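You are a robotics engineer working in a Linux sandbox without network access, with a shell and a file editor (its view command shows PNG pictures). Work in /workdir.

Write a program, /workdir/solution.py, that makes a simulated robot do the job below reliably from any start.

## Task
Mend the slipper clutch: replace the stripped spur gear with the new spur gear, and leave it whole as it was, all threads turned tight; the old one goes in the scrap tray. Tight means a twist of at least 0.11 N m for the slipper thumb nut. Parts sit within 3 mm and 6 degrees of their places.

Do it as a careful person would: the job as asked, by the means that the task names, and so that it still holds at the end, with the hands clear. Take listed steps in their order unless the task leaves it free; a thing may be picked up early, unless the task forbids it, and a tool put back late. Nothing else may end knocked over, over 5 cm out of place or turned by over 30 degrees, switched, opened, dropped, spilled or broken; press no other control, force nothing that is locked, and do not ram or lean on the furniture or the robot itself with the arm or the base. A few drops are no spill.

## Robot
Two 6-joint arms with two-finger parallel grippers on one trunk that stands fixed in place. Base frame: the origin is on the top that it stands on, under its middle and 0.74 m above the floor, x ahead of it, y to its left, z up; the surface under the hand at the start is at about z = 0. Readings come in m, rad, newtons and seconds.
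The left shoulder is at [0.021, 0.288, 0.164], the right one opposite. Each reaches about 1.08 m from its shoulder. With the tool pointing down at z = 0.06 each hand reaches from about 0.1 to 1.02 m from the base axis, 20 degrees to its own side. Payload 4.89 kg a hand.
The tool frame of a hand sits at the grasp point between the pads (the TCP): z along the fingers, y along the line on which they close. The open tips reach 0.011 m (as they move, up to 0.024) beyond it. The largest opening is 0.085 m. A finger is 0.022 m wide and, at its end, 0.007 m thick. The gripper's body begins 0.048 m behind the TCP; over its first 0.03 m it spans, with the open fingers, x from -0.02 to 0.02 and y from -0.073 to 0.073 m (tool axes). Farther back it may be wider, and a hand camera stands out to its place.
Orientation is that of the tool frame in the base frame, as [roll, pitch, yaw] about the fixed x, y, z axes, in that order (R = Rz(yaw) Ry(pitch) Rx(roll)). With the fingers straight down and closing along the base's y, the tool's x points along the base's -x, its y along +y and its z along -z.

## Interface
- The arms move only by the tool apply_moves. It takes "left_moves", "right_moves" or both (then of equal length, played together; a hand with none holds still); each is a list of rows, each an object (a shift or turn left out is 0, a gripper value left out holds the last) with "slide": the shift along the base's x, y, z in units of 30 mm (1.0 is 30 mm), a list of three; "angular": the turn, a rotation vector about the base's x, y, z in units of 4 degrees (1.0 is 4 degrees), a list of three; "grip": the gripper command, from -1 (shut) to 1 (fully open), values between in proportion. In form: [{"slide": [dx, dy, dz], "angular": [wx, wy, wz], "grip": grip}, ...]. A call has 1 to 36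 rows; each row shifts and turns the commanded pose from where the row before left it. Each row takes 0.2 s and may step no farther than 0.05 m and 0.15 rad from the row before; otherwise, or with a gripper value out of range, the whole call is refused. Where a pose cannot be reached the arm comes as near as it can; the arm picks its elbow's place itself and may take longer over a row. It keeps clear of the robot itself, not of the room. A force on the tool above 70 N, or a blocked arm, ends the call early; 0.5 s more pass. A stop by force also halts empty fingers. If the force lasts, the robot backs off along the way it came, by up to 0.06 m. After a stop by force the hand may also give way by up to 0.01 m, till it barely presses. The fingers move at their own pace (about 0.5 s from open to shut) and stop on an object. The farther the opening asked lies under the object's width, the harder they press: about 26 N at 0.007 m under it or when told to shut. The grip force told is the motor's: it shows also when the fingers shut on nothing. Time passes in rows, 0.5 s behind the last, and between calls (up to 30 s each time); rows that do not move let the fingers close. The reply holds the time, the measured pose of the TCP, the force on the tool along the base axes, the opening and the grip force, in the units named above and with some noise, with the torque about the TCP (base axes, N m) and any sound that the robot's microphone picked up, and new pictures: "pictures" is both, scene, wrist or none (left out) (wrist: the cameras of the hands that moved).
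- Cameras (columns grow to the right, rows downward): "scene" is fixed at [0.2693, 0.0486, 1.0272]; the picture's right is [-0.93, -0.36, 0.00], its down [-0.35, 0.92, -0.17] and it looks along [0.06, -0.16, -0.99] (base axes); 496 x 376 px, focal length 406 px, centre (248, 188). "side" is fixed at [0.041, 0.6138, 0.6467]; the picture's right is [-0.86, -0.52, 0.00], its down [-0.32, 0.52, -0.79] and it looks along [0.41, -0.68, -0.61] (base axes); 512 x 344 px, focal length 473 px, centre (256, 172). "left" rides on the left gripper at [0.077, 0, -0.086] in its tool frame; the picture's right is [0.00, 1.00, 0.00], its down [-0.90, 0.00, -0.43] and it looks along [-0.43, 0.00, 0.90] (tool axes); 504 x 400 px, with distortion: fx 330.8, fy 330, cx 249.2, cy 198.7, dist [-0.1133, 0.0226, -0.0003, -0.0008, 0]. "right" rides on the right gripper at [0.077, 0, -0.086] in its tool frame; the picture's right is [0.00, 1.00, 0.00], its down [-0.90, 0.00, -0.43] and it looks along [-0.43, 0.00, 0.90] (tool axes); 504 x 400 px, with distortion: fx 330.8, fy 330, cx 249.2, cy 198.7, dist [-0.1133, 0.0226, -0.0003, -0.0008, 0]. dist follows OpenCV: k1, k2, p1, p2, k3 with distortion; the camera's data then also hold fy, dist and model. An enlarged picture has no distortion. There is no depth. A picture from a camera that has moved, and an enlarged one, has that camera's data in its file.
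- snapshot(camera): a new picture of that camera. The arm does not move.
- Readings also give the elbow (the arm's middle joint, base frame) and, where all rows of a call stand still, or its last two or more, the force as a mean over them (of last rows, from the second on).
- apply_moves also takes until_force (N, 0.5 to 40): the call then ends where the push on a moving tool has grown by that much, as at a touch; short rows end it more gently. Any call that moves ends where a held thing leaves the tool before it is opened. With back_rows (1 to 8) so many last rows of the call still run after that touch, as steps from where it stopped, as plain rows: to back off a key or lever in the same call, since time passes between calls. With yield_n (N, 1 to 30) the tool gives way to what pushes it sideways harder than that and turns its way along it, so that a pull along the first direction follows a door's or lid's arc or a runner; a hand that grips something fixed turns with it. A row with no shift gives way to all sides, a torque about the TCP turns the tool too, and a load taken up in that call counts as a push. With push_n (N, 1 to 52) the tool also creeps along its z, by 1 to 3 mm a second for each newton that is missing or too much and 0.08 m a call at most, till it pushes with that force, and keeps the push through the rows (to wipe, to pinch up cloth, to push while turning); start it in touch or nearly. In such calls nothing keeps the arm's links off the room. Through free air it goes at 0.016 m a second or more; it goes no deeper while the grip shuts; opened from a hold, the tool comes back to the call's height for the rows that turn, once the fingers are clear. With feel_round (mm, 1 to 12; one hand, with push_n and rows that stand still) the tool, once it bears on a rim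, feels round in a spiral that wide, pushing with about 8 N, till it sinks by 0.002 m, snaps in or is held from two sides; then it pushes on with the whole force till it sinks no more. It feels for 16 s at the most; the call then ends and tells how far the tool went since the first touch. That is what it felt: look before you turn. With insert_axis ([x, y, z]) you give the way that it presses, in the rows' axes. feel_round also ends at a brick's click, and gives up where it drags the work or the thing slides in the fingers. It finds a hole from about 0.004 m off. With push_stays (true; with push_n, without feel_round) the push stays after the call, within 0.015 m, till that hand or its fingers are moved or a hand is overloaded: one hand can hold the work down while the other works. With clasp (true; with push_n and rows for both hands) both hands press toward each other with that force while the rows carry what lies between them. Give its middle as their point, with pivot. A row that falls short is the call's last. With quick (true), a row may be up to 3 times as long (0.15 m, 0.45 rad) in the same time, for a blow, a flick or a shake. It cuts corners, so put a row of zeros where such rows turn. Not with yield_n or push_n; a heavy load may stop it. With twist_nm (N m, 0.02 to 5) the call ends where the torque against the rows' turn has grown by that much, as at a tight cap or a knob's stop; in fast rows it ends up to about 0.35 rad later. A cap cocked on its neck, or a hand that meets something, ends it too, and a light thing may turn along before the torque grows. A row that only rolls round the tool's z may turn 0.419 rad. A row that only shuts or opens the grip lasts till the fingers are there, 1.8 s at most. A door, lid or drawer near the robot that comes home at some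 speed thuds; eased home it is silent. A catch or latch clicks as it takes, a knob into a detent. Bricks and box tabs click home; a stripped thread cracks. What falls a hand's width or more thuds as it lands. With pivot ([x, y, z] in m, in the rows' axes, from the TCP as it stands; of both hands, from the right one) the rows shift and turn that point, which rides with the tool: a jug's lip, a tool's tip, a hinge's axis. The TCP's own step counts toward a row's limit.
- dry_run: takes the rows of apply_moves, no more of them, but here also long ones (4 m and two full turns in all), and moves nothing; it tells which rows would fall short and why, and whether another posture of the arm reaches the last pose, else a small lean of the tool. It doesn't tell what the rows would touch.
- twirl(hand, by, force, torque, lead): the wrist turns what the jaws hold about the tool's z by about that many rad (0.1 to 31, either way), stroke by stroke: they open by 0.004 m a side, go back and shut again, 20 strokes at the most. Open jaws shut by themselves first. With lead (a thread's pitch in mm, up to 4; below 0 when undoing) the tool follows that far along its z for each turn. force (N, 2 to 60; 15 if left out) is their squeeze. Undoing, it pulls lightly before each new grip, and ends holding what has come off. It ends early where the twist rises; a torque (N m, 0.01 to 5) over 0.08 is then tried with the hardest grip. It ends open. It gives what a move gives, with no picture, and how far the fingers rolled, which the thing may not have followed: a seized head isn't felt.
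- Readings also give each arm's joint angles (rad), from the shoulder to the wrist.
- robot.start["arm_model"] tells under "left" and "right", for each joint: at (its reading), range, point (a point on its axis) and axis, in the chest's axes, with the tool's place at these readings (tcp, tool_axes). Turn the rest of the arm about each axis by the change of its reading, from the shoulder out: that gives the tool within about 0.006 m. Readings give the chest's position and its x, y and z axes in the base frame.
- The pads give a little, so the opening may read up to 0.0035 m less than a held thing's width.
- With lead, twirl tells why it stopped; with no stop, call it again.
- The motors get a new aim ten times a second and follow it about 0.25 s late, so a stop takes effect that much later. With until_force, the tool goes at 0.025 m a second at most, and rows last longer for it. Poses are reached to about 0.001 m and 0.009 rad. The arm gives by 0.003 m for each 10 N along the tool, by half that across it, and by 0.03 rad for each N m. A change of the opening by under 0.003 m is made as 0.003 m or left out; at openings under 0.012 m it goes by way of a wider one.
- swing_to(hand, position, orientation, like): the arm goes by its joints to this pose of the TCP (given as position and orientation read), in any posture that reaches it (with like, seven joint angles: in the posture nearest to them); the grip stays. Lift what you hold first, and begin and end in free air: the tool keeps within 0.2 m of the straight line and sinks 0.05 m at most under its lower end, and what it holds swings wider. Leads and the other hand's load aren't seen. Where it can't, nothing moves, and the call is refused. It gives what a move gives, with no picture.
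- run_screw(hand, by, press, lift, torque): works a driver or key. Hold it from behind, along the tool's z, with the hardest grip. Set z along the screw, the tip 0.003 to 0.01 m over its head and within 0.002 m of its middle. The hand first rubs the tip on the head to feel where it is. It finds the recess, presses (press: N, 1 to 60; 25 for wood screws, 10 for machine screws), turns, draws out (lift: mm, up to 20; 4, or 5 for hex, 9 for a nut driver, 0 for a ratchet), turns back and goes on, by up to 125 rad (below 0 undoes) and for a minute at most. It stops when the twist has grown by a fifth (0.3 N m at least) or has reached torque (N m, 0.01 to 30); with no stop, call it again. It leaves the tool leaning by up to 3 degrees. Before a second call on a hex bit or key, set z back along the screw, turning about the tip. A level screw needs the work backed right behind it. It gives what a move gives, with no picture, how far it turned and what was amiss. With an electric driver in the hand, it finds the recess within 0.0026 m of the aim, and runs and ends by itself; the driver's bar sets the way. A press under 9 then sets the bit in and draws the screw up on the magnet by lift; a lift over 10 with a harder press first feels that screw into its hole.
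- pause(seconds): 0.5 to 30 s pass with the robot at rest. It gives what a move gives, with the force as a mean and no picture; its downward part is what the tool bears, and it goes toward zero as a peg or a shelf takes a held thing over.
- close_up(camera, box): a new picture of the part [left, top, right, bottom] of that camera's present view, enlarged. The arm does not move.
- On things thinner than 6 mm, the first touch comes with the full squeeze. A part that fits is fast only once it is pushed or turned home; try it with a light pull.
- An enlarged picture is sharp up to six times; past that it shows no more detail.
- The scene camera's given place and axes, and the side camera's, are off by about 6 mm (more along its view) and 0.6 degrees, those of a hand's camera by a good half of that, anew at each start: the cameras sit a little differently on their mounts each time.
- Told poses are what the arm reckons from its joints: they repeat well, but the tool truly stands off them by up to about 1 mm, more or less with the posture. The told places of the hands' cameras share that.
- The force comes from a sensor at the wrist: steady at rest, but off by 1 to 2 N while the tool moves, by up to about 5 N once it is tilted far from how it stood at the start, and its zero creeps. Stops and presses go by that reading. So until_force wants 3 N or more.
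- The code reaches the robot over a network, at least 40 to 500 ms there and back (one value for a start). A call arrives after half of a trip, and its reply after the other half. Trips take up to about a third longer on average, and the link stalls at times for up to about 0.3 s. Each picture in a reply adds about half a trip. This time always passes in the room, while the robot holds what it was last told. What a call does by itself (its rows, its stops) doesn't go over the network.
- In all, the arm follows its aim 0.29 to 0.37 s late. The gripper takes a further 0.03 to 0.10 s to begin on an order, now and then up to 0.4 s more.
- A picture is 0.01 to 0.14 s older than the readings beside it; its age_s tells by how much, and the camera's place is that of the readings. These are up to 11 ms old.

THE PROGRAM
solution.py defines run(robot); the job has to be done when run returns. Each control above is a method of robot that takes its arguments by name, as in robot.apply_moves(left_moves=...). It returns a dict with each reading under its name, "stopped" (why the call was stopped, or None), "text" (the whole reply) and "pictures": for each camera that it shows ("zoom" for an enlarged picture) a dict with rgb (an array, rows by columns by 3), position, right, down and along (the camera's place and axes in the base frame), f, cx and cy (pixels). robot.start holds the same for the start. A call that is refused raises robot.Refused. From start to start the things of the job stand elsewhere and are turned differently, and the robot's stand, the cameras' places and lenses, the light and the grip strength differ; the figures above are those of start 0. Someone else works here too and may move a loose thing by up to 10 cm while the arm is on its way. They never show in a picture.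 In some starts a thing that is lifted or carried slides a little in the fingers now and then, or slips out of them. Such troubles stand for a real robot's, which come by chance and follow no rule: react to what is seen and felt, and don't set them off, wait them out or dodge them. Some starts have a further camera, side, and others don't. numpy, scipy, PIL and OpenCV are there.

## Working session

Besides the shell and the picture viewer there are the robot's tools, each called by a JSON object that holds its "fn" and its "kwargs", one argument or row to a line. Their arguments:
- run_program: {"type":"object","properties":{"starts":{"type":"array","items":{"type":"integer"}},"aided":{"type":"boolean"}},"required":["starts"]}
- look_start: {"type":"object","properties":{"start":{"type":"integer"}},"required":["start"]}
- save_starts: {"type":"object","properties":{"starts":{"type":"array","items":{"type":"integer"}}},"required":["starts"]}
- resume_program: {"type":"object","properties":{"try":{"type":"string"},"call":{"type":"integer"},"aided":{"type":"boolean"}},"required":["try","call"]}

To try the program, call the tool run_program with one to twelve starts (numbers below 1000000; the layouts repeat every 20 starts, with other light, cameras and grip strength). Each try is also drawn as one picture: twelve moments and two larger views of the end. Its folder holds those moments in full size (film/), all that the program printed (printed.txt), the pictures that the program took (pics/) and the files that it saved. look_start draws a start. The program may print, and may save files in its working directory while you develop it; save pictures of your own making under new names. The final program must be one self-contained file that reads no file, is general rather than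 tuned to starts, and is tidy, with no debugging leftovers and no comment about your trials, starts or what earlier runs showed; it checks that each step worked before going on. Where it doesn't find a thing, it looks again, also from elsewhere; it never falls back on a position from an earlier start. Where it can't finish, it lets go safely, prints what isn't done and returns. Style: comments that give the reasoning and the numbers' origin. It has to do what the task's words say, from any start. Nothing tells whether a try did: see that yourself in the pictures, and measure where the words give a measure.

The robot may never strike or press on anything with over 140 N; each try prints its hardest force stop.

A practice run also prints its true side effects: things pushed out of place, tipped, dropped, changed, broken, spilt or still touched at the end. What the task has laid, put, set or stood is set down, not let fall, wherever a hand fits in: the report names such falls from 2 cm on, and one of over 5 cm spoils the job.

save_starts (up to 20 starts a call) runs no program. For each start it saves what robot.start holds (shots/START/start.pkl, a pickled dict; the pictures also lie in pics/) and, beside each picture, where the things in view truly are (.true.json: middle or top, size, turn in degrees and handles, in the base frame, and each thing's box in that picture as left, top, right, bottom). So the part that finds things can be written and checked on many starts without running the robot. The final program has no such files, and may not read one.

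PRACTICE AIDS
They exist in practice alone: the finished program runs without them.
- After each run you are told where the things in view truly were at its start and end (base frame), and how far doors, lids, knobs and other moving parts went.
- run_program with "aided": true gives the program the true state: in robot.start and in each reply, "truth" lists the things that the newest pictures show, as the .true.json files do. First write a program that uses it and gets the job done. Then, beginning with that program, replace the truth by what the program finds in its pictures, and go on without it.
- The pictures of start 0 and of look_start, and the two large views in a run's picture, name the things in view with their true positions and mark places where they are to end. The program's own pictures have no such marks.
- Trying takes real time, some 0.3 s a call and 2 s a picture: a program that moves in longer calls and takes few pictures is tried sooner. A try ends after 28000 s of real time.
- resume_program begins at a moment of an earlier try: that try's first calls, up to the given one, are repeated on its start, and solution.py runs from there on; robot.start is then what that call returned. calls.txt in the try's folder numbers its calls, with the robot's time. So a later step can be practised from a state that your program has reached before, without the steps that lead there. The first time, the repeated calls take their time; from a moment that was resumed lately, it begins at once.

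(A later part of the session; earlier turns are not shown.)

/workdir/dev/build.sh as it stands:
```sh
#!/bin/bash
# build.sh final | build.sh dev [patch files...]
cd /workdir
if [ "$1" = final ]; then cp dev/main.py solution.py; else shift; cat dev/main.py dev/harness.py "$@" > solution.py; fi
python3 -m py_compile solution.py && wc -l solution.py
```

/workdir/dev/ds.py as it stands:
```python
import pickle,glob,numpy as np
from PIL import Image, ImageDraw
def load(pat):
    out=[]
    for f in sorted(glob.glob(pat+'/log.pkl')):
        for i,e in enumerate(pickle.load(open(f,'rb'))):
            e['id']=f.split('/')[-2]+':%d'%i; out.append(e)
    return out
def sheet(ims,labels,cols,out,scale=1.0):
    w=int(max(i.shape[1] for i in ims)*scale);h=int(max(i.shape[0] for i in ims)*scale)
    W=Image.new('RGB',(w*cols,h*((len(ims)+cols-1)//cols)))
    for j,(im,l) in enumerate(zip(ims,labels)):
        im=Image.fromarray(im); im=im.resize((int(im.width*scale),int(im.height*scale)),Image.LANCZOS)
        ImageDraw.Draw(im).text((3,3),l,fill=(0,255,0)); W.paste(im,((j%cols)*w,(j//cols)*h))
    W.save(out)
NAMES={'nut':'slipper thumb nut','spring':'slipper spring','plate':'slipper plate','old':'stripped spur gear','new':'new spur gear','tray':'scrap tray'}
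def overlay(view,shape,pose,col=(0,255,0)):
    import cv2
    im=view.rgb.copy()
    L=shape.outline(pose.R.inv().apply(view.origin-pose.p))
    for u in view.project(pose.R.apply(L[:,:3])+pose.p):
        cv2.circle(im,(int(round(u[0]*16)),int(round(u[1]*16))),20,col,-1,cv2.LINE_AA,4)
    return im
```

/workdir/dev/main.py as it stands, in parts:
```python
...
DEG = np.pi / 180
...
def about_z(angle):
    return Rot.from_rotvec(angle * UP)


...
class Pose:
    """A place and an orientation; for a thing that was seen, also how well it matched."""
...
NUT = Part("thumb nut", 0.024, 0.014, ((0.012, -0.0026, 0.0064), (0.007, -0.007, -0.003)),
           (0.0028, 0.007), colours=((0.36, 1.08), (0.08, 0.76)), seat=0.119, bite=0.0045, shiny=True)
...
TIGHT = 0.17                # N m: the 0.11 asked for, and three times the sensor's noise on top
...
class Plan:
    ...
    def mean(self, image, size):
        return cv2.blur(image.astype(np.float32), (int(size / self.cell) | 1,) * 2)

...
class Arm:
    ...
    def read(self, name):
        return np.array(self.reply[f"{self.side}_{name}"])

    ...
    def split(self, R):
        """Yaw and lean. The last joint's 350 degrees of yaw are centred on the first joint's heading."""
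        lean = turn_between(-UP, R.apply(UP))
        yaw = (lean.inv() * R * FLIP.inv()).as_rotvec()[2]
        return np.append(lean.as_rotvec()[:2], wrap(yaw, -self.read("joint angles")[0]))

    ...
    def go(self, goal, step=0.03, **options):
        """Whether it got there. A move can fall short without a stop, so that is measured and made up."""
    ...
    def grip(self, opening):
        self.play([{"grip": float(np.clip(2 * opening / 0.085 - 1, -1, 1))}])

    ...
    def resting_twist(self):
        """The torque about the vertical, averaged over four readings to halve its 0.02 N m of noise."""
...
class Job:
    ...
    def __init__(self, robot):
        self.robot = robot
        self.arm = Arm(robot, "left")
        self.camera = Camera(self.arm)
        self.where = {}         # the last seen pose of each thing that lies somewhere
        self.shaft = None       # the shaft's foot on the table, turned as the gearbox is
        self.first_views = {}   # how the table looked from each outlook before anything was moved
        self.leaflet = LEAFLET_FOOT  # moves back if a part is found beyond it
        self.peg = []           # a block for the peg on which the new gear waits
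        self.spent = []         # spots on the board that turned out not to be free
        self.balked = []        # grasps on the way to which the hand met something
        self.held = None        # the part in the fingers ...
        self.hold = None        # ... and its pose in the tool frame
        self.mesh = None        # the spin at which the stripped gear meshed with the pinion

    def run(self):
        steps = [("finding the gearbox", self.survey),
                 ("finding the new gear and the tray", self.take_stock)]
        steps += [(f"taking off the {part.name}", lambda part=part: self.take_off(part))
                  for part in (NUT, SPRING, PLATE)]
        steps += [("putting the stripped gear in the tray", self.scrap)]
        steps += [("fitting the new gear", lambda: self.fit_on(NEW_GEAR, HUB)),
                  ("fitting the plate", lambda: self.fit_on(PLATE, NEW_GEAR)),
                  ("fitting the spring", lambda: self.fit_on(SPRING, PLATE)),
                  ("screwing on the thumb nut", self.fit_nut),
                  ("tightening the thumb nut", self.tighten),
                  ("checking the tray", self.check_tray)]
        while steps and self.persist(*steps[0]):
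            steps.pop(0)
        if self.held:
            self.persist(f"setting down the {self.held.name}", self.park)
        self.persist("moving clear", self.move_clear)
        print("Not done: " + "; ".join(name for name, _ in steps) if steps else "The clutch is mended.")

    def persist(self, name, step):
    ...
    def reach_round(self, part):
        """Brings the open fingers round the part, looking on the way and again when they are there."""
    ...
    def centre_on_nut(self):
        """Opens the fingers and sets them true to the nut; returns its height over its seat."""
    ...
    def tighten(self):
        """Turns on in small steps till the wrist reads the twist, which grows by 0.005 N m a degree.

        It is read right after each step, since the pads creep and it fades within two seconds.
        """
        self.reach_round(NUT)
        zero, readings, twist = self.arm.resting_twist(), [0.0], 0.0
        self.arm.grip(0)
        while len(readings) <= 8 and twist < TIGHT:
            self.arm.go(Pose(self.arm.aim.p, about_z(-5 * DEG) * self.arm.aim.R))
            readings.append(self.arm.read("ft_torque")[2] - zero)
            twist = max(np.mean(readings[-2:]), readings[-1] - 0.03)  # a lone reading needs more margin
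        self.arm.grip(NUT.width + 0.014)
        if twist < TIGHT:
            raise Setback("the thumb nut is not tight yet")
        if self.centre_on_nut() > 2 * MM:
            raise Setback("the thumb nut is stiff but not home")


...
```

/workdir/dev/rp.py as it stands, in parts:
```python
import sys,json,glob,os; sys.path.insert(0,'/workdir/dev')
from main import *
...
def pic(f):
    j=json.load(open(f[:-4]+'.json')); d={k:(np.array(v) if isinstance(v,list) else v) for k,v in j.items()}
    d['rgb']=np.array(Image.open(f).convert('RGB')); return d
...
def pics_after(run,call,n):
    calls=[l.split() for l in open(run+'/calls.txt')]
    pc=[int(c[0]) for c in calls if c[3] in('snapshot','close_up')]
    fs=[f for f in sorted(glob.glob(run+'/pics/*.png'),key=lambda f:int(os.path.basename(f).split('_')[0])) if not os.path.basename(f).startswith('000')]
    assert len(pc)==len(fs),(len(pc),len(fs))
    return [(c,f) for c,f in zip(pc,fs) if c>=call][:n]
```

{"fn": "run_program", "kwargs": {
  "starts": [200,201,202,203,204,205,206,207,208,209,210,211]
}}

```text
start 200: the program ran to its end; ended at 810 s after 328 calls; force stops 0; side effects: none; picture: runs/030_start200/film.png
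truly, at the start (base frame, m): new spur gear middle [0.262, 0.117, 0.02], turned -90.0 degrees; slipper plate middle [0.262, -0.018, 0.093], turned -90.0 degrees; slipper thumb nut middle [0.262, -0.018, 0.119], turned -90.0 degrees; stripped spur gear middle [0.262, -0.018, 0.085], turned -90.0 degrees; scrap tray top [0.262, -0.178, 0.013], turned -90.0 degrees; leaflet middle [0.517, 0.057, 0.133], turned -88.0 degrees; scrap tray middle [0.262, -0.178, 0.018], turned -90.0 degrees
truly, at the end (base frame, m): new spur gear middle [0.263, -0.018, 0.085], turned -90.0 degrees; slipper plate middle [0.263, -0.018, 0.093], turned -90.0 degrees; slipper thumb nut middle [0.262, -0.018, 0.119], turned 64.0 degrees; stripped spur gear middle [0.263, -0.178, 0.016], turned 0.0 degrees; scrap tray top [0.262, -0.178, 0.013], turned -90.0 degrees; clamped gearbox middle [0.254, -0.022, 0.065], turned -90.0 degrees; leaflet middle [0.517, 0.057, 0.133], turned -88.0 degrees; repair board middle [0.262, -0.018, 0.012], turned -90.0 degrees; scrap tray middle [0.262, -0.178, 0.018], turned -90.0 degrees
The clutch is mended.

start 201: the program ran to its end; ended at 833 s after 331 calls; force stops 0; side effects: none; picture: runs/030_start201/film.png
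truly, at the start (base frame, m): new spur gear middle [0.212, 0.117, 0.02], turned -90.0 degrees; slipper plate middle [0.212, -0.018, 0.093], turned -90.0 degrees; slipper spring middle [0.212, -0.018, 0.105], turned -90.0 degrees; slipper thumb nut middle [0.212, -0.018, 0.119], turned -90.0 degrees; stripped spur gear middle [0.212, -0.018, 0.085], turned -90.0 degrees; scrap tray top [0.212, -0.178, 0.013], turned -90.0 degrees; leaflet middle [0.473, -0.027, 0.133], turned -96.0 degrees
truly, at the end (base frame, m): new spur gear middle [0.211, -0.018, 0.085], turned -90.0 degrees; slipper plate middle [0.211, -0.018, 0.093], turned -90.0 degrees; slipper spring middle [0.211, -0.019, 0.105], turned -70.0 degrees; slipper thumb nut middle [0.211, -0.018, 0.119], turned 52.0 degrees; stripped spur gear middle [0.209, -0.177, 0.016], turned 0.0 degrees; scrap tray top [0.212, -0.178, 0.013], turned -90.0 degrees; clamped gearbox middle [0.203, -0.022, 0.065], turned -90.0 degrees; leaflet middle [0.473, -0.027, 0.133], turned -96.0 degrees; repair board middle [0.212, -0.018, 0.012], turned -90.0 degrees; scrap tray middle [0.212, -0.178, 0.018], turned -90.0 degrees
The clutch is mended.

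start 202: the program ran to its end; ended at 810 s after 317 calls; force stops 0; side effects: none; picture: runs/030_start202/film.png
truly, at the start (base frame, m): new spur gear middle [0.312, 0.217, 0.02], turned -90.0 degrees; slipper plate middle [0.312, 0.082, 0.093], turned -90.0 degrees; slipper spring middle [0.312, 0.082, 0.105], turned -90.0 degrees; slipper thumb nut middle [0.312, 0.082, 0.119], turned -90.0 degrees; stripped spur gear middle [0.312, 0.082, 0.085], turned -90.0 degrees; scrap tray top [0.312, -0.078, 0.013], turned -90.0 degrees; leaflet middle [0.559, 0.176, 0.133], turned -85.0 degrees; clamped gearbox middle [0.304, 0.078, 0.065], turned -90.0 degrees; scrap tray middle [0.312, -0.078, 0.018], turned -90.0 degrees; repair board middle [0.312, 0.082, 0.012], turned -90.0 degrees
truly, at the end (base frame, m): new spur gear middle [0.311, 0.082, 0.085], turned -90.0 degrees; slipper plate middle [0.312, 0.082, 0.093], turned -91.0 degrees; slipper spring middle [0.313, 0.082, 0.105], turned -90.0 degrees; slipper thumb nut middle [0.311, 0.082, 0.119], turned 61.0 degrees; stripped spur gear middle [0.31, -0.077, 0.016], turned -1.0 degrees; scrap tray top [0.312, -0.077, 0.013], turned -90.0 degrees; clamped gearbox middle [0.303, 0.078, 0.065], turned -90.0 degrees; leaflet middle [0.559, 0.176, 0.133], turned -85.0 degrees; repair board middle [0.312, 0.082, 0.012], turned -90.0 degrees; scrap tray middle [0.312, -0.077, 0.018], turned -90.0 degrees
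The clutch is mended.

start 203: the program ran to its end; ended at 754 s after 304 calls; force stops 0; side effects: none; picture: runs/030_start203/film.png
truly, at the start (base frame, m): new spur gear middle [0.212, 0.067, 0.02], turned -90.0 degrees; slipper plate middle [0.212, -0.068, 0.093], turned -90.0 degrees; slipper spring middle [0.212, -0.068, 0.105], turned -90.0 degrees; slipper thumb nut middle [0.212, -0.068, 0.119], turned -90.0 degrees; stripped spur gear middle [0.212, -0.068, 0.085], turned -90.0 degrees; scrap tray top [0.212, -0.228, 0.013], turned -90.0 degrees; leaflet middle [0.469, -0.166, 0.133], turned -97.0 degrees; scrap tray middle [0.212, -0.228, 0.018], turned -90.0 degrees
truly, at the end (base frame, m): new spur gear middle [0.212, -0.067, 0.085], turned -90.0 degrees; slipper plate middle [0.213, -0.067, 0.093], turned -77.0 degrees; slipper spring middle [0.212, -0.067, 0.105], turned -22.0 degrees; slipper thumb nut middle [0.212, -0.067, 0.119], turned -119.0 degrees; stripped spur gear middle [0.212, -0.227, 0.016], turned -180.0 degrees; scrap tray top [0.212, -0.228, 0.013], turned -90.0 degrees; clamped gearbox middle [0.204, -0.071, 0.065], turned -90.0 degrees; leaflet middle [0.469, -0.166, 0.133], turned -97.0 degrees; repair board middle [0.212, -0.068, 0.012], turned -90.0 degrees; scrap tray middle [0.212, -0.228, 0.018], turned -90.0 degrees
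The clutch is mended.

start 204: the program ran to its end; ended at 917 s after 311 calls; force stops 0; side effects: none; picture: runs/030_start204/film.png
truly, at the start (base frame, m): new spur gear middle [0.162, 0.117, 0.02], turned -90.0 degrees; slipper plate middle [0.162, -0.018, 0.093], turned -90.0 degrees; slipper thumb nut middle [0.162, -0.018, 0.119], turned -90.0 degrees; stripped spur gear middle [0.162, -0.018, 0.085], turned -90.0 degrees; scrap tray top [0.162, -0.178, 0.013], turned -90.0 degrees; leaflet middle [0.435, 0.084, 0.133], turned -103.0 degrees; clamped gearbox middle [0.154, -0.022, 0.065], turned -90.0 degrees; repair board middle [0.162, -0.018, 0.012], turned -90.0 degrees
truly, at the end (base frame, m): new spur gear middle [0.162, -0.018, 0.085], turned -90.0 degrees; slipper plate middle [0.162, -0.018, 0.093], turned -90.0 degrees; slipper thumb nut middle [0.162, -0.017, 0.119], turned -119.0 degrees; stripped spur gear middle [0.161, -0.178, 0.016], turned 1.0 degrees; scrap tray top [0.162, -0.178, 0.013], turned -90.0 degrees; clamped gearbox middle [0.154, -0.021, 0.065], turned -90.0 degrees; repair board middle [0.162, -0.018, 0.012], turned -90.0 degrees; leaflet middle [0.435, 0.084, 0.133], turned -103.0 degrees; scrap tray middle [0.162, -0.178, 0.018], turned -90.0 degrees
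The clutch is mended.

start 205: the program ran to its end; ended at 782 s after 342 calls; force stops 0; side effects: none; picture: runs/030_start205/film.png
truly, at the start (base frame, m): new spur gear middle [0.162, 0.217, 0.02], turned -90.0 degrees; slipper plate middle [0.162, 0.082, 0.093], turned -90.0 degrees; slipper thumb nut middle [0.162, 0.082, 0.119], turned -90.0 degrees; stripped spur gear middle [0.162, 0.082, 0.085], turned -90.0 degrees; scrap tray top [0.162, -0.078, 0.013], turned -90.0 degrees; leaflet middle [0.451, 0.085, 0.133], turned -86.0 degrees; clamped gearbox middle [0.154, 0.078, 0.065], turned -90.0 degrees; repair board middle [0.162, 0.082, 0.012], turned -90.0 degrees
truly, at the end (base frame, m): new spur gear middle [0.161, 0.082, 0.085], turned -91.0 degrees; slipper plate middle [0.161, 0.083, 0.093], turned -91.0 degrees; slipper thumb nut middle [0.161, 0.082, 0.119], turned 51.0 degrees; stripped spur gear middle [0.162, -0.076, 0.016], turned -1.0 degrees; scrap tray top [0.162, -0.077, 0.013], turned -90.0 degrees; clamped gearbox middle [0.153, 0.079, 0.065], turned -90.0 degrees; repair board middle [0.162, 0.082, 0.012], turned -90.0 degrees; leaflet middle [0.451, 0.085, 0.133], turned -86.0 degrees; scrap tray middle [0.162, -0.077, 0.018], turned -90.0 degrees
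The clutch is mended.

start 206: the program ran to its end; ended at 875 s after 331 calls; force stops 0; side effects: none; picture: runs/030_start206/film.png
truly, at the start (base frame, m): new spur gear middle [0.162, 0.167, 0.02], turned -90.0 degrees; slipper plate middle [0.162, 0.032, 0.093], turned -90.0 degrees; slipper thumb nut middle [0.162, 0.032, 0.119], turned -90.0 degrees; stripped spur gear middle [0.162, 0.032, 0.085], turned -90.0 degrees; scrap tray top [0.162, -0.128, 0.013], turned -90.0 degrees; leaflet middle [0.425, 0.037, 0.133], turned -84.0 degrees; clamped gearbox middle [0.154, 0.028, 0.065], turned -90.0 degrees; scrap tray middle [0.162, -0.128, 0.018], turned -90.0 degrees; repair board middle [0.162, 0.032, 0.012], turned -90.0 degrees
truly, at the end (base frame, m): new spur gear middle [0.161, 0.032, 0.085], turned -90.0 degrees; slipper plate middle [0.161, 0.032, 0.093], turned -90.0 degrees; slipper thumb nut middle [0.161, 0.033, 0.119], turned 57.0 degrees; stripped spur gear middle [0.162, -0.125, 0.016], turned -1.0 degrees; scrap tray top [0.162, -0.126, 0.013], turned -90.0 degrees; clamped gearbox middle [0.153, 0.029, 0.065], turned -90.0 degrees; leaflet middle [0.425, 0.037, 0.133], turned -84.0 degrees; repair board middle [0.162, 0.032, 0.012], turned -90.0 degrees; scrap tray middle [0.162, -0.126, 0.018], turned -90.0 degrees
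The clutch is mended.

start 207: the program ran to its end; ended at 803 s after 313 calls; force stops 0; side effects: none; picture: runs/030_start207/film.png
truly, at the start (base frame, m): new spur gear middle [0.262, 0.117, 0.02], turned -90.0 degrees; slipper plate middle [0.262, -0.018, 0.093], turned -90.0 degrees; slipper spring middle [0.262, -0.018, 0.105], turned -90.0 degrees; slipper thumb nut middle [0.262, -0.018, 0.119], turned -90.0 degrees; stripped spur gear middle [0.262, -0.018, 0.085], turned -90.0 degrees; scrap tray top [0.262, -0.178, 0.013], turned -90.0 degrees; leaflet middle [0.547, 0.012, 0.133], turned -94.0 degrees
truly, at the end (base frame, m): new spur gear middle [0.261, -0.018, 0.085], turned -90.0 degrees; slipper plate middle [0.261, -0.019, 0.093], turned -90.0 degrees; slipper spring middle [0.261, -0.018, 0.105], turned -46.0 degrees; slipper thumb nut middle [0.262, -0.018, 0.119], turned 70.0 degrees; stripped spur gear middle [0.26, -0.178, 0.016], turned 0.0 degrees; scrap tray top [0.262, -0.178, 0.013], turned -90.0 degrees; clamped gearbox middle [0.254, -0.022, 0.065], turned -90.0 degrees; repair board middle [0.262, -0.018, 0.012], turned -90.0 degrees; leaflet middle [0.547, 0.012, 0.133], turned -94.0 degrees; scrap tray middle [0.262, -0.178, 0.018], turned -90.0 degrees
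The clutch is mended.

start 208: the program ran to its end; ended at 808 s after 314 calls; force stops 0; side effects: none; picture: runs/030_start208/film.png
truly, at the start (base frame, m): new spur gear middle [0.162, 0.167, 0.02], turned -90.0 degrees; slipper plate middle [0.162, 0.032, 0.093], turned -90.0 degrees; slipper thumb nut middle [0.162, 0.032, 0.119], turned -90.0 degrees; stripped spur gear middle [0.162, 0.032, 0.085], turned -90.0 degrees; scrap tray top [0.162, -0.128, 0.013], turned -90.0 degrees; leaflet middle [0.411, 0.147, 0.133], turned -84.0 degrees; clamped gearbox middle [0.154, 0.028, 0.065], turned -90.0 degrees; scrap tray middle [0.162, -0.128, 0.018], turned -90.0 degrees; repair board middle [0.162, 0.032, 0.012], turned -90.0 degrees
truly, at the end (base frame, m): new spur gear middle [0.161, 0.032, 0.085], turned -90.0 degrees; slipper plate middle [0.161, 0.032, 0.093], turned -90.0 degrees; slipper thumb nut middle [0.161, 0.032, 0.119], turned 61.0 degrees; stripped spur gear middle [0.162, -0.127, 0.016], turned 0.0 degrees; scrap tray top [0.162, -0.128, 0.013], turned -90.0 degrees; clamped gearbox middle [0.153, 0.028, 0.065], turned -90.0 degrees; repair board middle [0.162, 0.032, 0.012], turned -90.0 degrees; leaflet middle [0.411, 0.147, 0.133], turned -84.0 degrees; scrap tray middle [0.162, -0.128, 0.018], turned -90.0 degrees
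The clutch is mended.

start 209: the program ran to its end; ended at 759 s after 310 calls; force stops 0; side effects: none; picture: runs/030_start209/film.png
truly, at the start (base frame, m): new spur gear middle [0.262, 0.167, 0.02], turned -90.0 degrees; slipper plate middle [0.262, 0.032, 0.093], turned -90.0 degrees; slipper spring middle [0.262, 0.032, 0.105], turned -90.0 degrees; slipper thumb nut middle [0.262, 0.032, 0.119], turned -90.0 degrees; stripped spur gear middle [0.262, 0.032, 0.085], turned -90.0 degrees; scrap tray top [0.262, -0.128, 0.013], turned -90.0 degrees; leaflet middle [0.493, 0.123, 0.133], turned -93.0 degrees; scrap tray middle [0.262, -0.128, 0.018], turned -90.0 degrees
truly, at the end (base frame, m): new spur gear middle [0.262, 0.032, 0.085], turned -90.0 degrees; slipper plate middle [0.262, 0.032, 0.093], turned -90.0 degrees; slipper spring middle [0.263, 0.032, 0.105], turned -102.0 degrees; slipper thumb nut middle [0.262, 0.033, 0.119], turned 43.0 degrees; stripped spur gear middle [0.261, -0.128, 0.016], turned -1.0 degrees; scrap tray top [0.262, -0.128, 0.013], turned -90.0 degrees; clamped gearbox middle [0.254, 0.029, 0.065], turned -90.0 degrees; leaflet middle [0.493, 0.123, 0.133], turned -93.0 degrees; repair board middle [0.262, 0.032, 0.012], turned -90.0 degrees; scrap tray middle [0.262, -0.128, 0.018], turned -90.0 degrees
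The clutch is mended.

start 210: the program ran to its end; ended at 829 s after 318 calls; force stops 0; side effects: none; picture: runs/030_start210/film.png
truly, at the start (base frame, m): new spur gear middle [0.312, 0.117, 0.02], turned -90.0 degrees; slipper plate middle [0.312, -0.018, 0.093], turned -90.0 degrees; slipper thumb nut middle [0.312, -0.018, 0.119], turned -90.0 degrees; stripped spur gear middle [0.312, -0.018, 0.085], turned -90.0 degrees; scrap tray top [0.312, -0.178, 0.013], turned -90.0 degrees; leaflet middle [0.535, 0.083, 0.133], turned -92.0 degrees; scrap tray middle [0.312, -0.178, 0.018], turned -90.0 degrees; clamped gearbox middle [0.304, -0.022, 0.065], turned -90.0 degrees; repair board middle [0.312, -0.018, 0.012], turned -90.0 degrees
truly, at the end (base frame, m): new spur gear middle [0.312, -0.019, 0.085], turned -90.0 degrees; slipper plate middle [0.312, -0.019, 0.093], turned -90.0 degrees; slipper thumb nut middle [0.312, -0.018, 0.119], turned 53.0 degrees; stripped spur gear middle [0.31, -0.177, 0.016], turned 1.0 degrees; scrap tray top [0.312, -0.177, 0.013], turned -90.0 degrees; clamped gearbox middle [0.304, -0.022, 0.065], turned -90.0 degrees; leaflet middle [0.535, 0.083, 0.133], turned -92.0 degrees; repair board middle [0.312, -0.018, 0.012], turned -90.0 degrees; scrap tray middle [0.312, -0.177, 0.018], turned -90.0 degrees
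The clutch is mended.

start 211: the program ran to its end; ended at 803 s after 311 calls; force stops 0; side effects: none; picture: runs/030_start211/film.png
truly, at the start (base frame, m): new spur gear middle [0.312, 0.217, 0.02], turned -90.0 degrees; slipper plate middle [0.312, 0.082, 0.093], turned -90.0 degrees; slipper thumb nut middle [0.312, 0.082, 0.119], turned -90.0 degrees; stripped spur gear middle [0.312, 0.082, 0.085], turned -90.0 degrees; scrap tray top [0.312, -0.078, 0.013], turned -90.0 degrees; leaflet middle [0.581, 0.149, 0.133], turned -78.0 degrees; scrap tray middle [0.312, -0.078, 0.018], turned -90.0 degrees
truly, at the end (base frame, m): new spur gear middle [0.313, 0.082, 0.085], turned -90.0 degrees; slipper plate middle [0.313, 0.082, 0.093], turned -90.0 degrees; slipper spring middle [0.312, 0.082, 0.105], turned -90.0 degrees; slipper thumb nut middle [0.312, 0.083, 0.119], turned 61.0 degrees; stripped spur gear middle [0.311, -0.079, 0.016], turned -1.0 degrees; scrap tray top [0.312, -0.078, 0.013], turned -90.0 degrees; clamped gearbox middle [0.304, 0.079, 0.065], turned -90.0 degrees; repair board middle [0.312, 0.082, 0.012], turned -90.0 degrees; leaflet middle [0.581, 0.149, 0.133], turned -78.0 degrees; scrap tray middle [0.312, -0.078, 0.018], turned -90.0 degrees
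The clutch is mended.
```

```bash
cd /workdir && tail -22 runs/030_start200/calls.txt | cut -c1-220; ls runs/030_start200/film; python3 -c "
from PIL import Image; print(Image.open('runs/030_start200/film.png').size)"
```

```text
307 786.2 s pause
308 787.4 s pause
309 788.5 s pause
310 789.6 s pause
311 790.8 s apply_moves
312 791.8 s apply_moves
313 792.8 s apply_moves
314 794.0 s apply_moves
315 795.0 s apply_moves
316 795.1 s close_up
317 796.4 s apply_moves
318 797.4 s apply_moves
319 798.4 s apply_moves
320 799.4 s apply_moves
321 800.4 s apply_moves
322 801.8 s apply_moves
323 803.0 s apply_moves
324 806.6 s apply_moves
325 806.7 s snapshot
326 807.7 s close_up
327 808.1 s close_up
328 810.1 s apply_moves
00_0s.png
01_17s.png
02_37s.png
03_54s.png
04_75s.png
05_258s.png
06_329s.png
07_389s.png
08_459s.png
09_538s.png
10_725s.png
11_810s.png
(1280, 1000)
```

View /workdir/runs/030_start200/film.png

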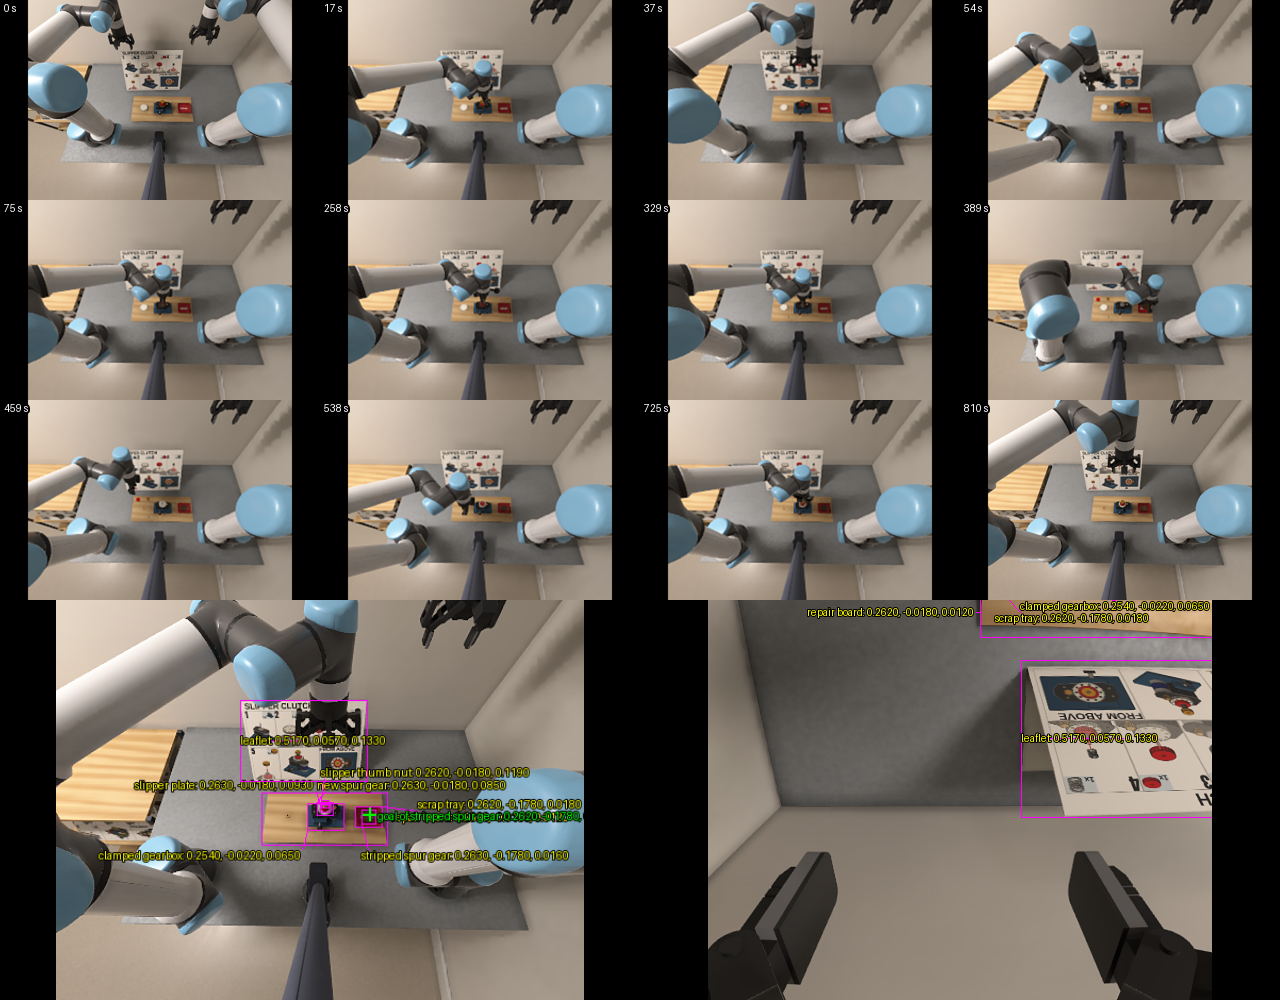

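```bash
cd /workdir && for d in runs/030_*; do echo $d $(cat $d/printed.txt | tr '\n' '|'); done; cat > dev/endsheet.py <<'E'
import sys; sys.path.insert(0,'/workdir/dev')
from rp import *
# for each try: the nut over the spring just before it goes on, and the last overview
ims=[]
for run in sorted(glob.glob('runs/%s_*'%sys.argv[1])):
    calls=[l.split() for l in open(run+'/calls.txt')]
    tw=[int(c[0]) for c in calls if c[3]=='twirl']
    first=next(b for a,b in zip(tw,tw[1:]) if b-a>60)
    fs=pics_after(run,0,999)
    a=[f for c,f in fs if c<first and 'zoom' in f][-2]
    b=[f for c,f in fs if 'left' in f][-1]
    A=cv2.resize(pic(a)['rgb'],(252,200)); B=cv2.resize(pic(b)['rgb'][30:230,50:450],(400,200))
    im=np.hstack([A,B]); cv2.putText(im,run.split('start')[1],(5,20),0,0.7,(0,255,0),2); ims.append(im)
while len(ims)%2: ims.append(ims[0]*0)
Image.fromarray(np.vstack([np.hstack(ims[i:i+2]) for i in range(0,len(ims),2)])).save('/tmp/end.png')
E
python3 dev/endsheet.py 030
```

```text
runs/030_start200 The clutch is mended.|
runs/030_start201 The clutch is mended.|
runs/030_start202 The clutch is mended.|
runs/030_start203 The clutch is mended.|
runs/030_start204 The clutch is mended.|
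runs/030_start205 The clutch is mended.|
runs/030_start206 The clutch is mended.|
runs/030_start207 The clutch is mended.|
runs/030_start208 The clutch is mended.|
runs/030_start209 The clutch is mended.|
runs/030_start210 The clutch is mended.|
runs/030_start211 The clutch is mended.|
```

View /tmp/end.png

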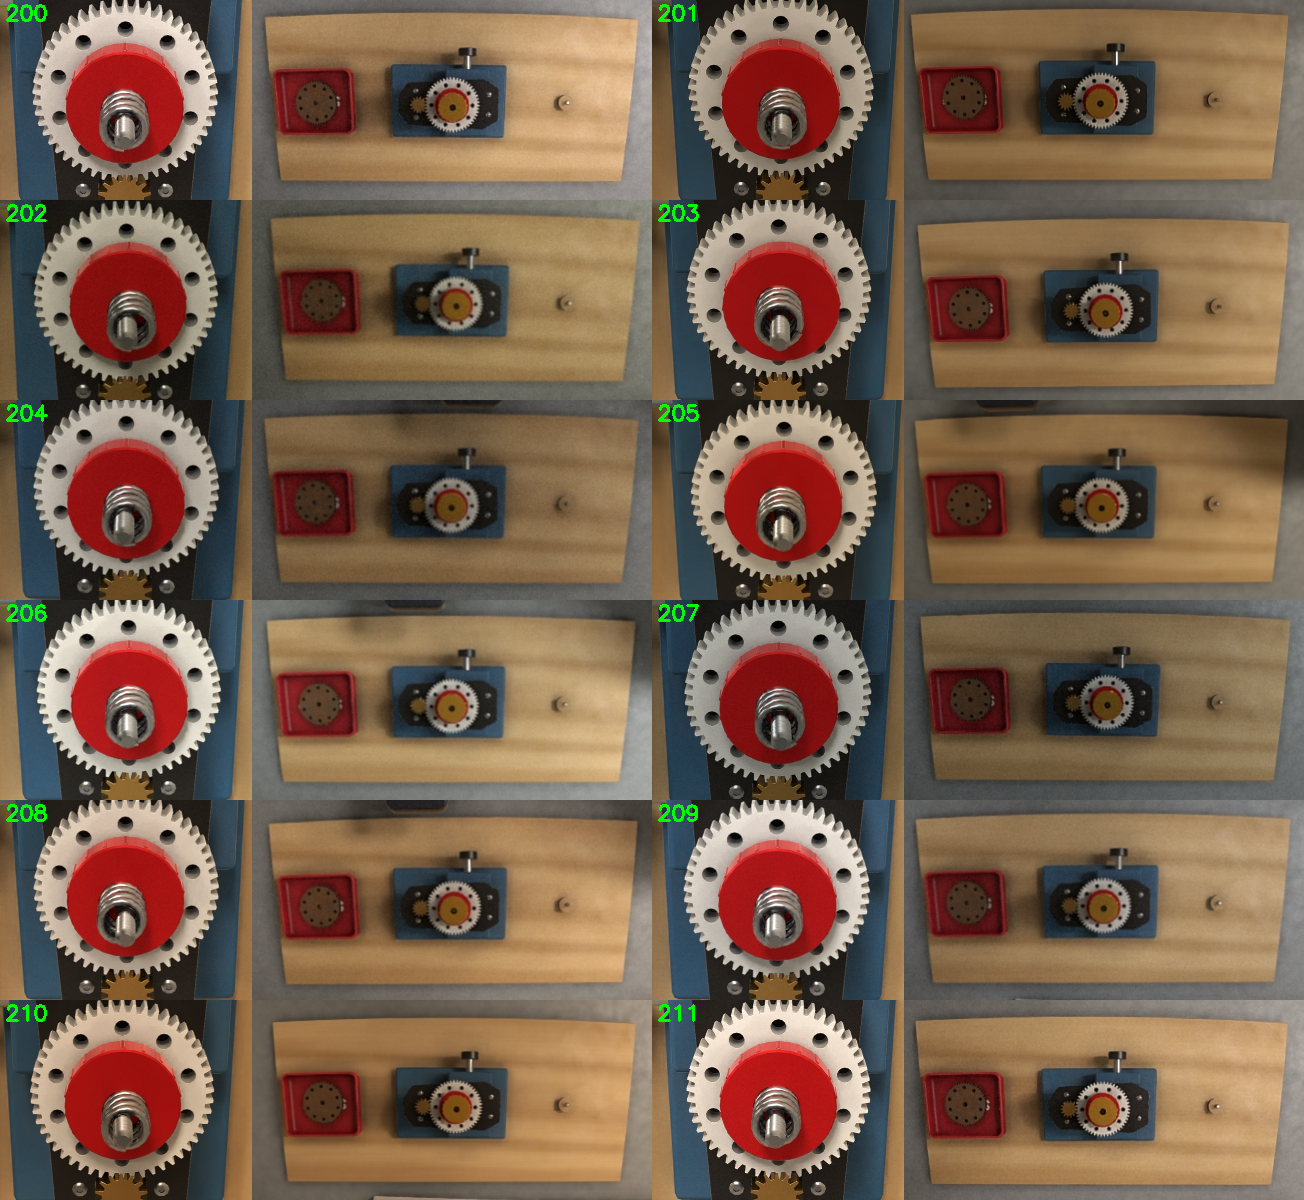

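```bash
cd /workdir && cat dev/p_exp.py; python3 - <<'E'
s=open('dev/main.py').read()
def rep(a,b,n=1):
    global s
    assert s.count(a)==n,(s.count(a),a)
    s=s.replace(a,b)
rep('''meshed with the pinion
''','''meshed with the pinion
        self.twist = 0.0        # N m with which the nut was last turned
''')
rep('''        print("Not done: " + "; ".join(name for name, _ in steps) if steps else "The clutch is mended.")
''','''        if steps:
            print("Not done: " + "; ".join(name for name, _ in steps))
        else:
            print(f"The clutch is mended, with its thumb nut tightened to {self.twist:.2f} N m.")
''')
rep('''        zero, readings, twist = self.arm.resting_twist(), [0.0], 0.0
''','''        zero, readings, self.twist = self.arm.resting_twist(), [0.0], 0.0
''')
rep("while len(readings) <= 8 and twist < TIGHT:","while len(readings) <= 8 and self.twist < TIGHT:")
rep("            twist = max(np.mean(readings[-2:]), readings[-1] - 0.03)  # a lone reading needs more margin","            self.twist = max(np.mean(readings[-2:]), readings[-1] - 0.03)  # a lone one needs more margin")
rep("        if twist < TIGHT:","        if self.twist < TIGHT:")
open('dev/main.py','w').write(s)
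E
cat > dev/p_brk.py <<'E'

def patch(job):
    """Measures the twist that loosens the nut, as found and as left."""
    def probe(tag, sign):
        job.reach_round(NUT); arm = job.arm
        zero = arm.resting_twist(); arm.grip(0); r = []
        for k in range(14):
            arm.go(Pose(arm.aim.p, about_z(sign * 3 * DEG) * arm.aim.R)); r.append(arm.read('ft_torque')[2] - zero)
        arm.grip(NUT.width + 0.014); job.centre_on_nut()
        print('PROBE', tag, np.round(r, 2).tolist())
    stock, check = job.take_stock, job.check_tray
    def stock2(): stock(); probe('as found', 1)
    def check2(): check(); probe('as left', 1)
    job.take_stock, job.check_tray = stock2, check2
E
dev/build.sh dev dev/p_brk.py
```

```text
def run(robot):
    arm = Arm(robot, 'left')
    print(arm.pose.p, arm.read('opening'), arm.read('joint angles'))
    arm.go(Pose(at_height(arm.pose.p, 0.039), arm.pose.R), until_force=6)
    print(arm.reply['text'])
    print(arm.pose.p)
    robot.snapshot(camera='scene'); robot.snapshot(camera='left')
1469 solution.py
```

{"fn": "run_program", "kwargs": {
  "starts": [70,71,72,73,74,75],
  "aided": true
}}

```text
start 70: the program ran to its end; ended at 1051 s after 439 calls; force stops 0; side effects: none; picture: runs/031_start70/film.png
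truly, at the start (base frame, m): new spur gear middle [0.312, 0.117, 0.02], turned -90.0 degrees; slipper plate middle [0.312, -0.018, 0.093], turned -90.0 degrees; slipper spring middle [0.312, -0.018, 0.105], turned -90.0 degrees; slipper thumb nut middle [0.312, -0.018, 0.119], turned -90.0 degrees; stripped spur gear middle [0.312, -0.018, 0.085], turned -90.0 degrees; scrap tray top [0.312, -0.178, 0.013], turned -90.0 degrees; leaflet middle [0.535, 0.083, 0.133], turned -92.0 degrees; clamped gearbox middle [0.304, -0.022, 0.065], turned -90.0 degrees; repair board middle [0.312, -0.018, 0.012], turned -90.0 degrees; scrap tray middle [0.312, -0.178, 0.018], turned -90.0 degrees
truly, at the end (base frame, m): new spur gear middle [0.311, -0.018, 0.085], turned -90.0 degrees; slipper plate middle [0.31, -0.017, 0.093], turned -90.0 degrees; slipper spring middle [0.31, -0.017, 0.105], turned -53.0 degrees; slipper thumb nut middle [0.31, -0.017, 0.119], turned 147.0 degrees; stripped spur gear middle [0.311, -0.177, 0.016], turned 0.0 degrees; scrap tray top [0.312, -0.177, 0.013], turned -90.0 degrees; clamped gearbox middle [0.302, -0.021, 0.065], turned -90.0 degrees; repair board middle [0.312, -0.018, 0.012], turned -90.0 degrees; leaflet middle [0.535, 0.083, 0.133], turned -92.0 degrees; scrap tray middle [0.312, -0.177, 0.018], turned -90.0 degrees
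PROBE as found [-0.08, -0.04, -0.04, -0.05, -0.03, -0.03, -0.06, -0.02, -0.02, -0.04, -0.04, -0.01, -0.02, -0.04]
screwing on the thumb nut: the thumb nut is not where it should be
PROBE as left [-0.16, -0.12, -0.11, -0.08, -0.11, -0.08, -0.07, -0.06, -0.08, -0.03, -0.06, -0.05, -0.05, -0.04]
The clutch is mended, with its thumb nut tightened to 0.20 N m.
END t=1051 calls=439 cpu=25

start 71: the program ran to its end; ended at 996 s after 397 calls; force stops 0; side effects: none; picture: runs/031_start71/film.png
truly, at the start (base frame, m): new spur gear middle [0.312, 0.217, 0.02], turned -90.0 degrees; slipper plate middle [0.312, 0.082, 0.093], turned -90.0 degrees; slipper spring middle [0.312, 0.082, 0.105], turned -90.0 degrees; slipper thumb nut middle [0.312, 0.082, 0.119], turned -90.0 degrees; stripped spur gear middle [0.312, 0.082, 0.085], turned -90.0 degrees; scrap tray top [0.312, -0.078, 0.013], turned -90.0 degrees; leaflet middle [0.581, 0.149, 0.133], turned -78.0 degrees; scrap tray middle [0.312, -0.078, 0.018], turned -90.0 degrees; clamped gearbox middle [0.304, 0.078, 0.065], turned -90.0 degrees; repair board middle [0.312, 0.082, 0.012], turned -90.0 degrees
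truly, at the end (base frame, m): new spur gear middle [0.313, 0.082, 0.085], turned -90.0 degrees; slipper plate middle [0.313, 0.082, 0.093], turned -90.0 degrees; slipper spring middle [0.313, 0.082, 0.105], turned -90.0 degrees; slipper thumb nut middle [0.313, 0.083, 0.119], turned 138.0 degrees; stripped spur gear middle [0.312, -0.078, 0.016], turned 1.0 degrees; scrap tray top [0.312, -0.078, 0.013], turned -90.0 degrees; clamped gearbox middle [0.305, 0.079, 0.065], turned -90.0 degrees; repair board middle [0.312, 0.082, 0.012], turned -90.0 degrees; scrap tray middle [0.312, -0.078, 0.018], turned -90.0 degrees; leaflet middle [0.581, 0.149, 0.133], turned -78.0 degrees
PROBE as found [-0.07, -0.07, -0.11, -0.06, -0.05, -0.07, -0.06, -0.05, -0.06, -0.04, -0.05, -0.05, -0.04, -0.03]
PROBE as left [-0.13, -0.16, -0.11, -0.09, -0.14, -0.14, -0.08, -0.09, -0.09, -0.09, -0.07, -0.04, -0.06, -0.04]
The clutch is mended, with its thumb nut tightened to 0.18 N m.
END t=996 calls=397 cpu=21

start 72: the program ran to its end; ended at 841 s after 401 calls; force stops 0; side effects: none; picture: runs/031_start72/film.png
truly, at the start (base frame, m): new spur gear middle [0.212, 0.217, 0.02], turned -90.0 degrees; slipper plate middle [0.212, 0.082, 0.093], turned -90.0 degrees; slipper spring middle [0.212, 0.082, 0.105], turned -90.0 degrees; slipper thumb nut middle [0.212, 0.082, 0.119], turned -90.0 degrees; stripped spur gear middle [0.212, 0.082, 0.085], turned -90.0 degrees; scrap tray top [0.212, -0.078, 0.013], turned -90.0 degrees; leaflet middle [0.461, 0.152, 0.133], turned -96.0 degrees
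truly, at the end (base frame, m): new spur gear middle [0.212, 0.083, 0.085], turned -90.0 degrees; slipper plate middle [0.212, 0.083, 0.093], turned -89.0 degrees; slipper spring middle [0.212, 0.081, 0.105], turned -67.0 degrees; slipper thumb nut middle [0.212, 0.083, 0.119], turned 144.0 degrees; stripped spur gear middle [0.212, -0.078, 0.016], turned -1.0 degrees; scrap tray top [0.212, -0.078, 0.013], turned -90.0 degrees; clamped gearbox middle [0.204, 0.079, 0.065], turned -90.0 degrees; repair board middle [0.212, 0.082, 0.012], turned -90.0 degrees; leaflet middle [0.461, 0.152, 0.133], turned -96.0 degrees; scrap tray middle [0.212, -0.078, 0.018], turned -90.0 degrees
PROBE as found [-0.04, -0.05, -0.03, -0.05, -0.04, -0.02, -0.03, -0.04, -0.03, -0.01, -0.03, -0.02, -0.01, -0.02]
PROBE as left [-0.14, -0.12, -0.09, -0.09, -0.09, -0.06, -0.08, -0.1, -0.08, -0.06, -0.02, -0.02, -0.03, -0.05]
The clutch is mended, with its thumb nut tightened to 0.17 N m.
END t=841 calls=401 cpu=21

start 73: the program ran to its end; ended at 913 s after 406 calls; force stops 0; side effects: none; picture: runs/031_start73/film.png
truly, at the start (base frame, m): new spur gear middle [0.262, 0.217, 0.02], turned -90.0 degrees; slipper plate middle [0.262, 0.082, 0.093], turned -90.0 degrees; slipper thumb nut middle [0.262, 0.082, 0.119], turned -90.0 degrees; stripped spur gear middle [0.262, 0.082, 0.085], turned -90.0 degrees; scrap tray top [0.262, -0.078, 0.013], turned -90.0 degrees; leaflet middle [0.537, 0.02, 0.133], turned -99.0 degrees; scrap tray middle [0.262, -0.078, 0.018], turned -90.0 degrees; clamped gearbox middle [0.254, 0.078, 0.065], turned -90.0 degrees
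truly, at the end (base frame, m): new spur gear middle [0.262, 0.084, 0.085], turned -90.0 degrees; slipper plate middle [0.262, 0.084, 0.093], turned -91.0 degrees; slipper spring middle [0.263, 0.084, 0.105], turned -89.0 degrees; slipper thumb nut middle [0.262, 0.084, 0.119], turned 26.0 degrees; stripped spur gear middle [0.261, -0.076, 0.016], turned 0.0 degrees; scrap tray top [0.262, -0.077, 0.013], turned -90.0 degrees; clamped gearbox middle [0.253, 0.08, 0.065], turned -90.0 degrees; repair board middle [0.262, 0.083, 0.012], turned -90.0 degrees; scrap tray middle [0.262, -0.077, 0.018], turned -90.0 degrees; leaflet middle [0.537, 0.02, 0.133], turned -99.0 degrees
PROBE as found [-0.05, -0.05, -0.04, -0.05, -0.05, -0.04, -0.06, -0.05, -0.06, -0.02, -0.02, -0.02, -0.02, -0.04]
fitting the plate: the plate is not where it should be
PROBE as left [-0.17, -0.16, -0.17, -0.14, -0.12, -0.08, -0.1, -0.11, -0.06, -0.07, -0.06, -0.06, -0.04, -0.07]
The clutch is mended, with its thumb nut tightened to 0.19 N m.
END t=913 calls=406 cpu=24

start 74: the program ran to its end; ended at 857 s after 396 calls; force stops 0; side effects: none; picture: runs/031_start74/film.png
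truly, at the start (base frame, m): new spur gear middle [0.262, 0.217, 0.02], turned -90.0 degrees; slipper plate middle [0.262, 0.082, 0.093], turned -90.0 degrees; slipper thumb nut middle [0.262, 0.082, 0.119], turned -90.0 degrees; stripped spur gear middle [0.262, 0.082, 0.085], turned -90.0 degrees; scrap tray top [0.262, -0.078, 0.013], turned -90.0 degrees; leaflet middle [0.494, 0.152, 0.133], turned -87.0 degrees; scrap tray middle [0.262, -0.078, 0.018], turned -90.0 degrees
truly, at the end (base frame, m): new spur gear middle [0.263, 0.083, 0.085], turned -90.0 degrees; slipper plate middle [0.262, 0.083, 0.093], turned -99.0 degrees; slipper spring middle [0.263, 0.083, 0.105], turned -78.0 degrees; slipper thumb nut middle [0.262, 0.083, 0.119], turned 140.0 degrees; stripped spur gear middle [0.262, -0.077, 0.016], turned -1.0 degrees; scrap tray top [0.262, -0.077, 0.013], turned -90.0 degrees; clamped gearbox middle [0.254, 0.079, 0.065], turned -90.0 degrees; repair board middle [0.262, 0.082, 0.012], turned -90.0 degrees; leaflet middle [0.494, 0.152, 0.133], turned -87.0 degrees; scrap tray middle [0.262, -0.077, 0.018], turned -90.0 degrees
PROBE as found [-0.05, -0.04, -0.03, -0.02, -0.03, -0.02, -0.03, -0.01, -0.02, -0.01, -0.01, -0.01, 0.0, -0.01]
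PROBE as left [-0.22, -0.15, -0.16, -0.11, -0.12, -0.13, -0.1, -0.06, -0.09, -0.06, -0.05, -0.06, -0.03, -0.04]
The clutch is mended, with its thumb nut tightened to 0.20 N m.
END t=857 calls=396 cpu=22

start 75: the program ran to its end; ended at 1052 s after 396 calls; force stops 0; side effects: none; picture: runs/031_start75/film.png
truly, at the start (base frame, m): new spur gear middle [0.212, 0.217, 0.02], turned -90.0 degrees; slipper plate middle [0.212, 0.082, 0.093], turned -90.0 degrees; slipper spring middle [0.212, 0.082, 0.105], turned -90.0 degrees; slipper thumb nut middle [0.212, 0.082, 0.119], turned -90.0 degrees; stripped spur gear middle [0.212, 0.082, 0.085], turned -90.0 degrees; scrap tray top [0.212, -0.078, 0.013], turned -90.0 degrees; leaflet middle [0.464, 0.134, 0.133], turned -88.0 degrees
truly, at the end (base frame, m): new spur gear middle [0.212, 0.082, 0.085], turned -89.0 degrees; slipper plate middle [0.212, 0.083, 0.093], turned -96.0 degrees; slipper spring middle [0.212, 0.082, 0.105], turned -74.0 degrees; slipper thumb nut middle [0.211, 0.083, 0.119], turned 144.0 degrees; stripped spur gear middle [0.212, -0.078, 0.016], turned 0.0 degrees; scrap tray top [0.212, -0.078, 0.013], turned -90.0 degrees; clamped gearbox middle [0.203, 0.079, 0.065], turned -90.0 degrees; repair board middle [0.212, 0.082, 0.012], turned -90.0 degrees; leaflet middle [0.464, 0.134, 0.133], turned -88.0 degrees; scrap tray middle [0.212, -0.078, 0.018], turned -90.0 degrees
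PROBE as found [-0.07, -0.08, -0.07, -0.04, -0.06, -0.04, -0.05, -0.04, -0.05, -0.02, -0.04, -0.03, -0.04, -0.03]
PROBE as left [-0.18, -0.15, -0.13, -0.14, -0.08, -0.08, -0.1, -0.09, -0.05, -0.07, -0.06, -0.07, -0.01, -0.03]
The clutch is mended, with its thumb nut tightened to 0.21 N m.
END t=1051 calls=396 cpu=21
```

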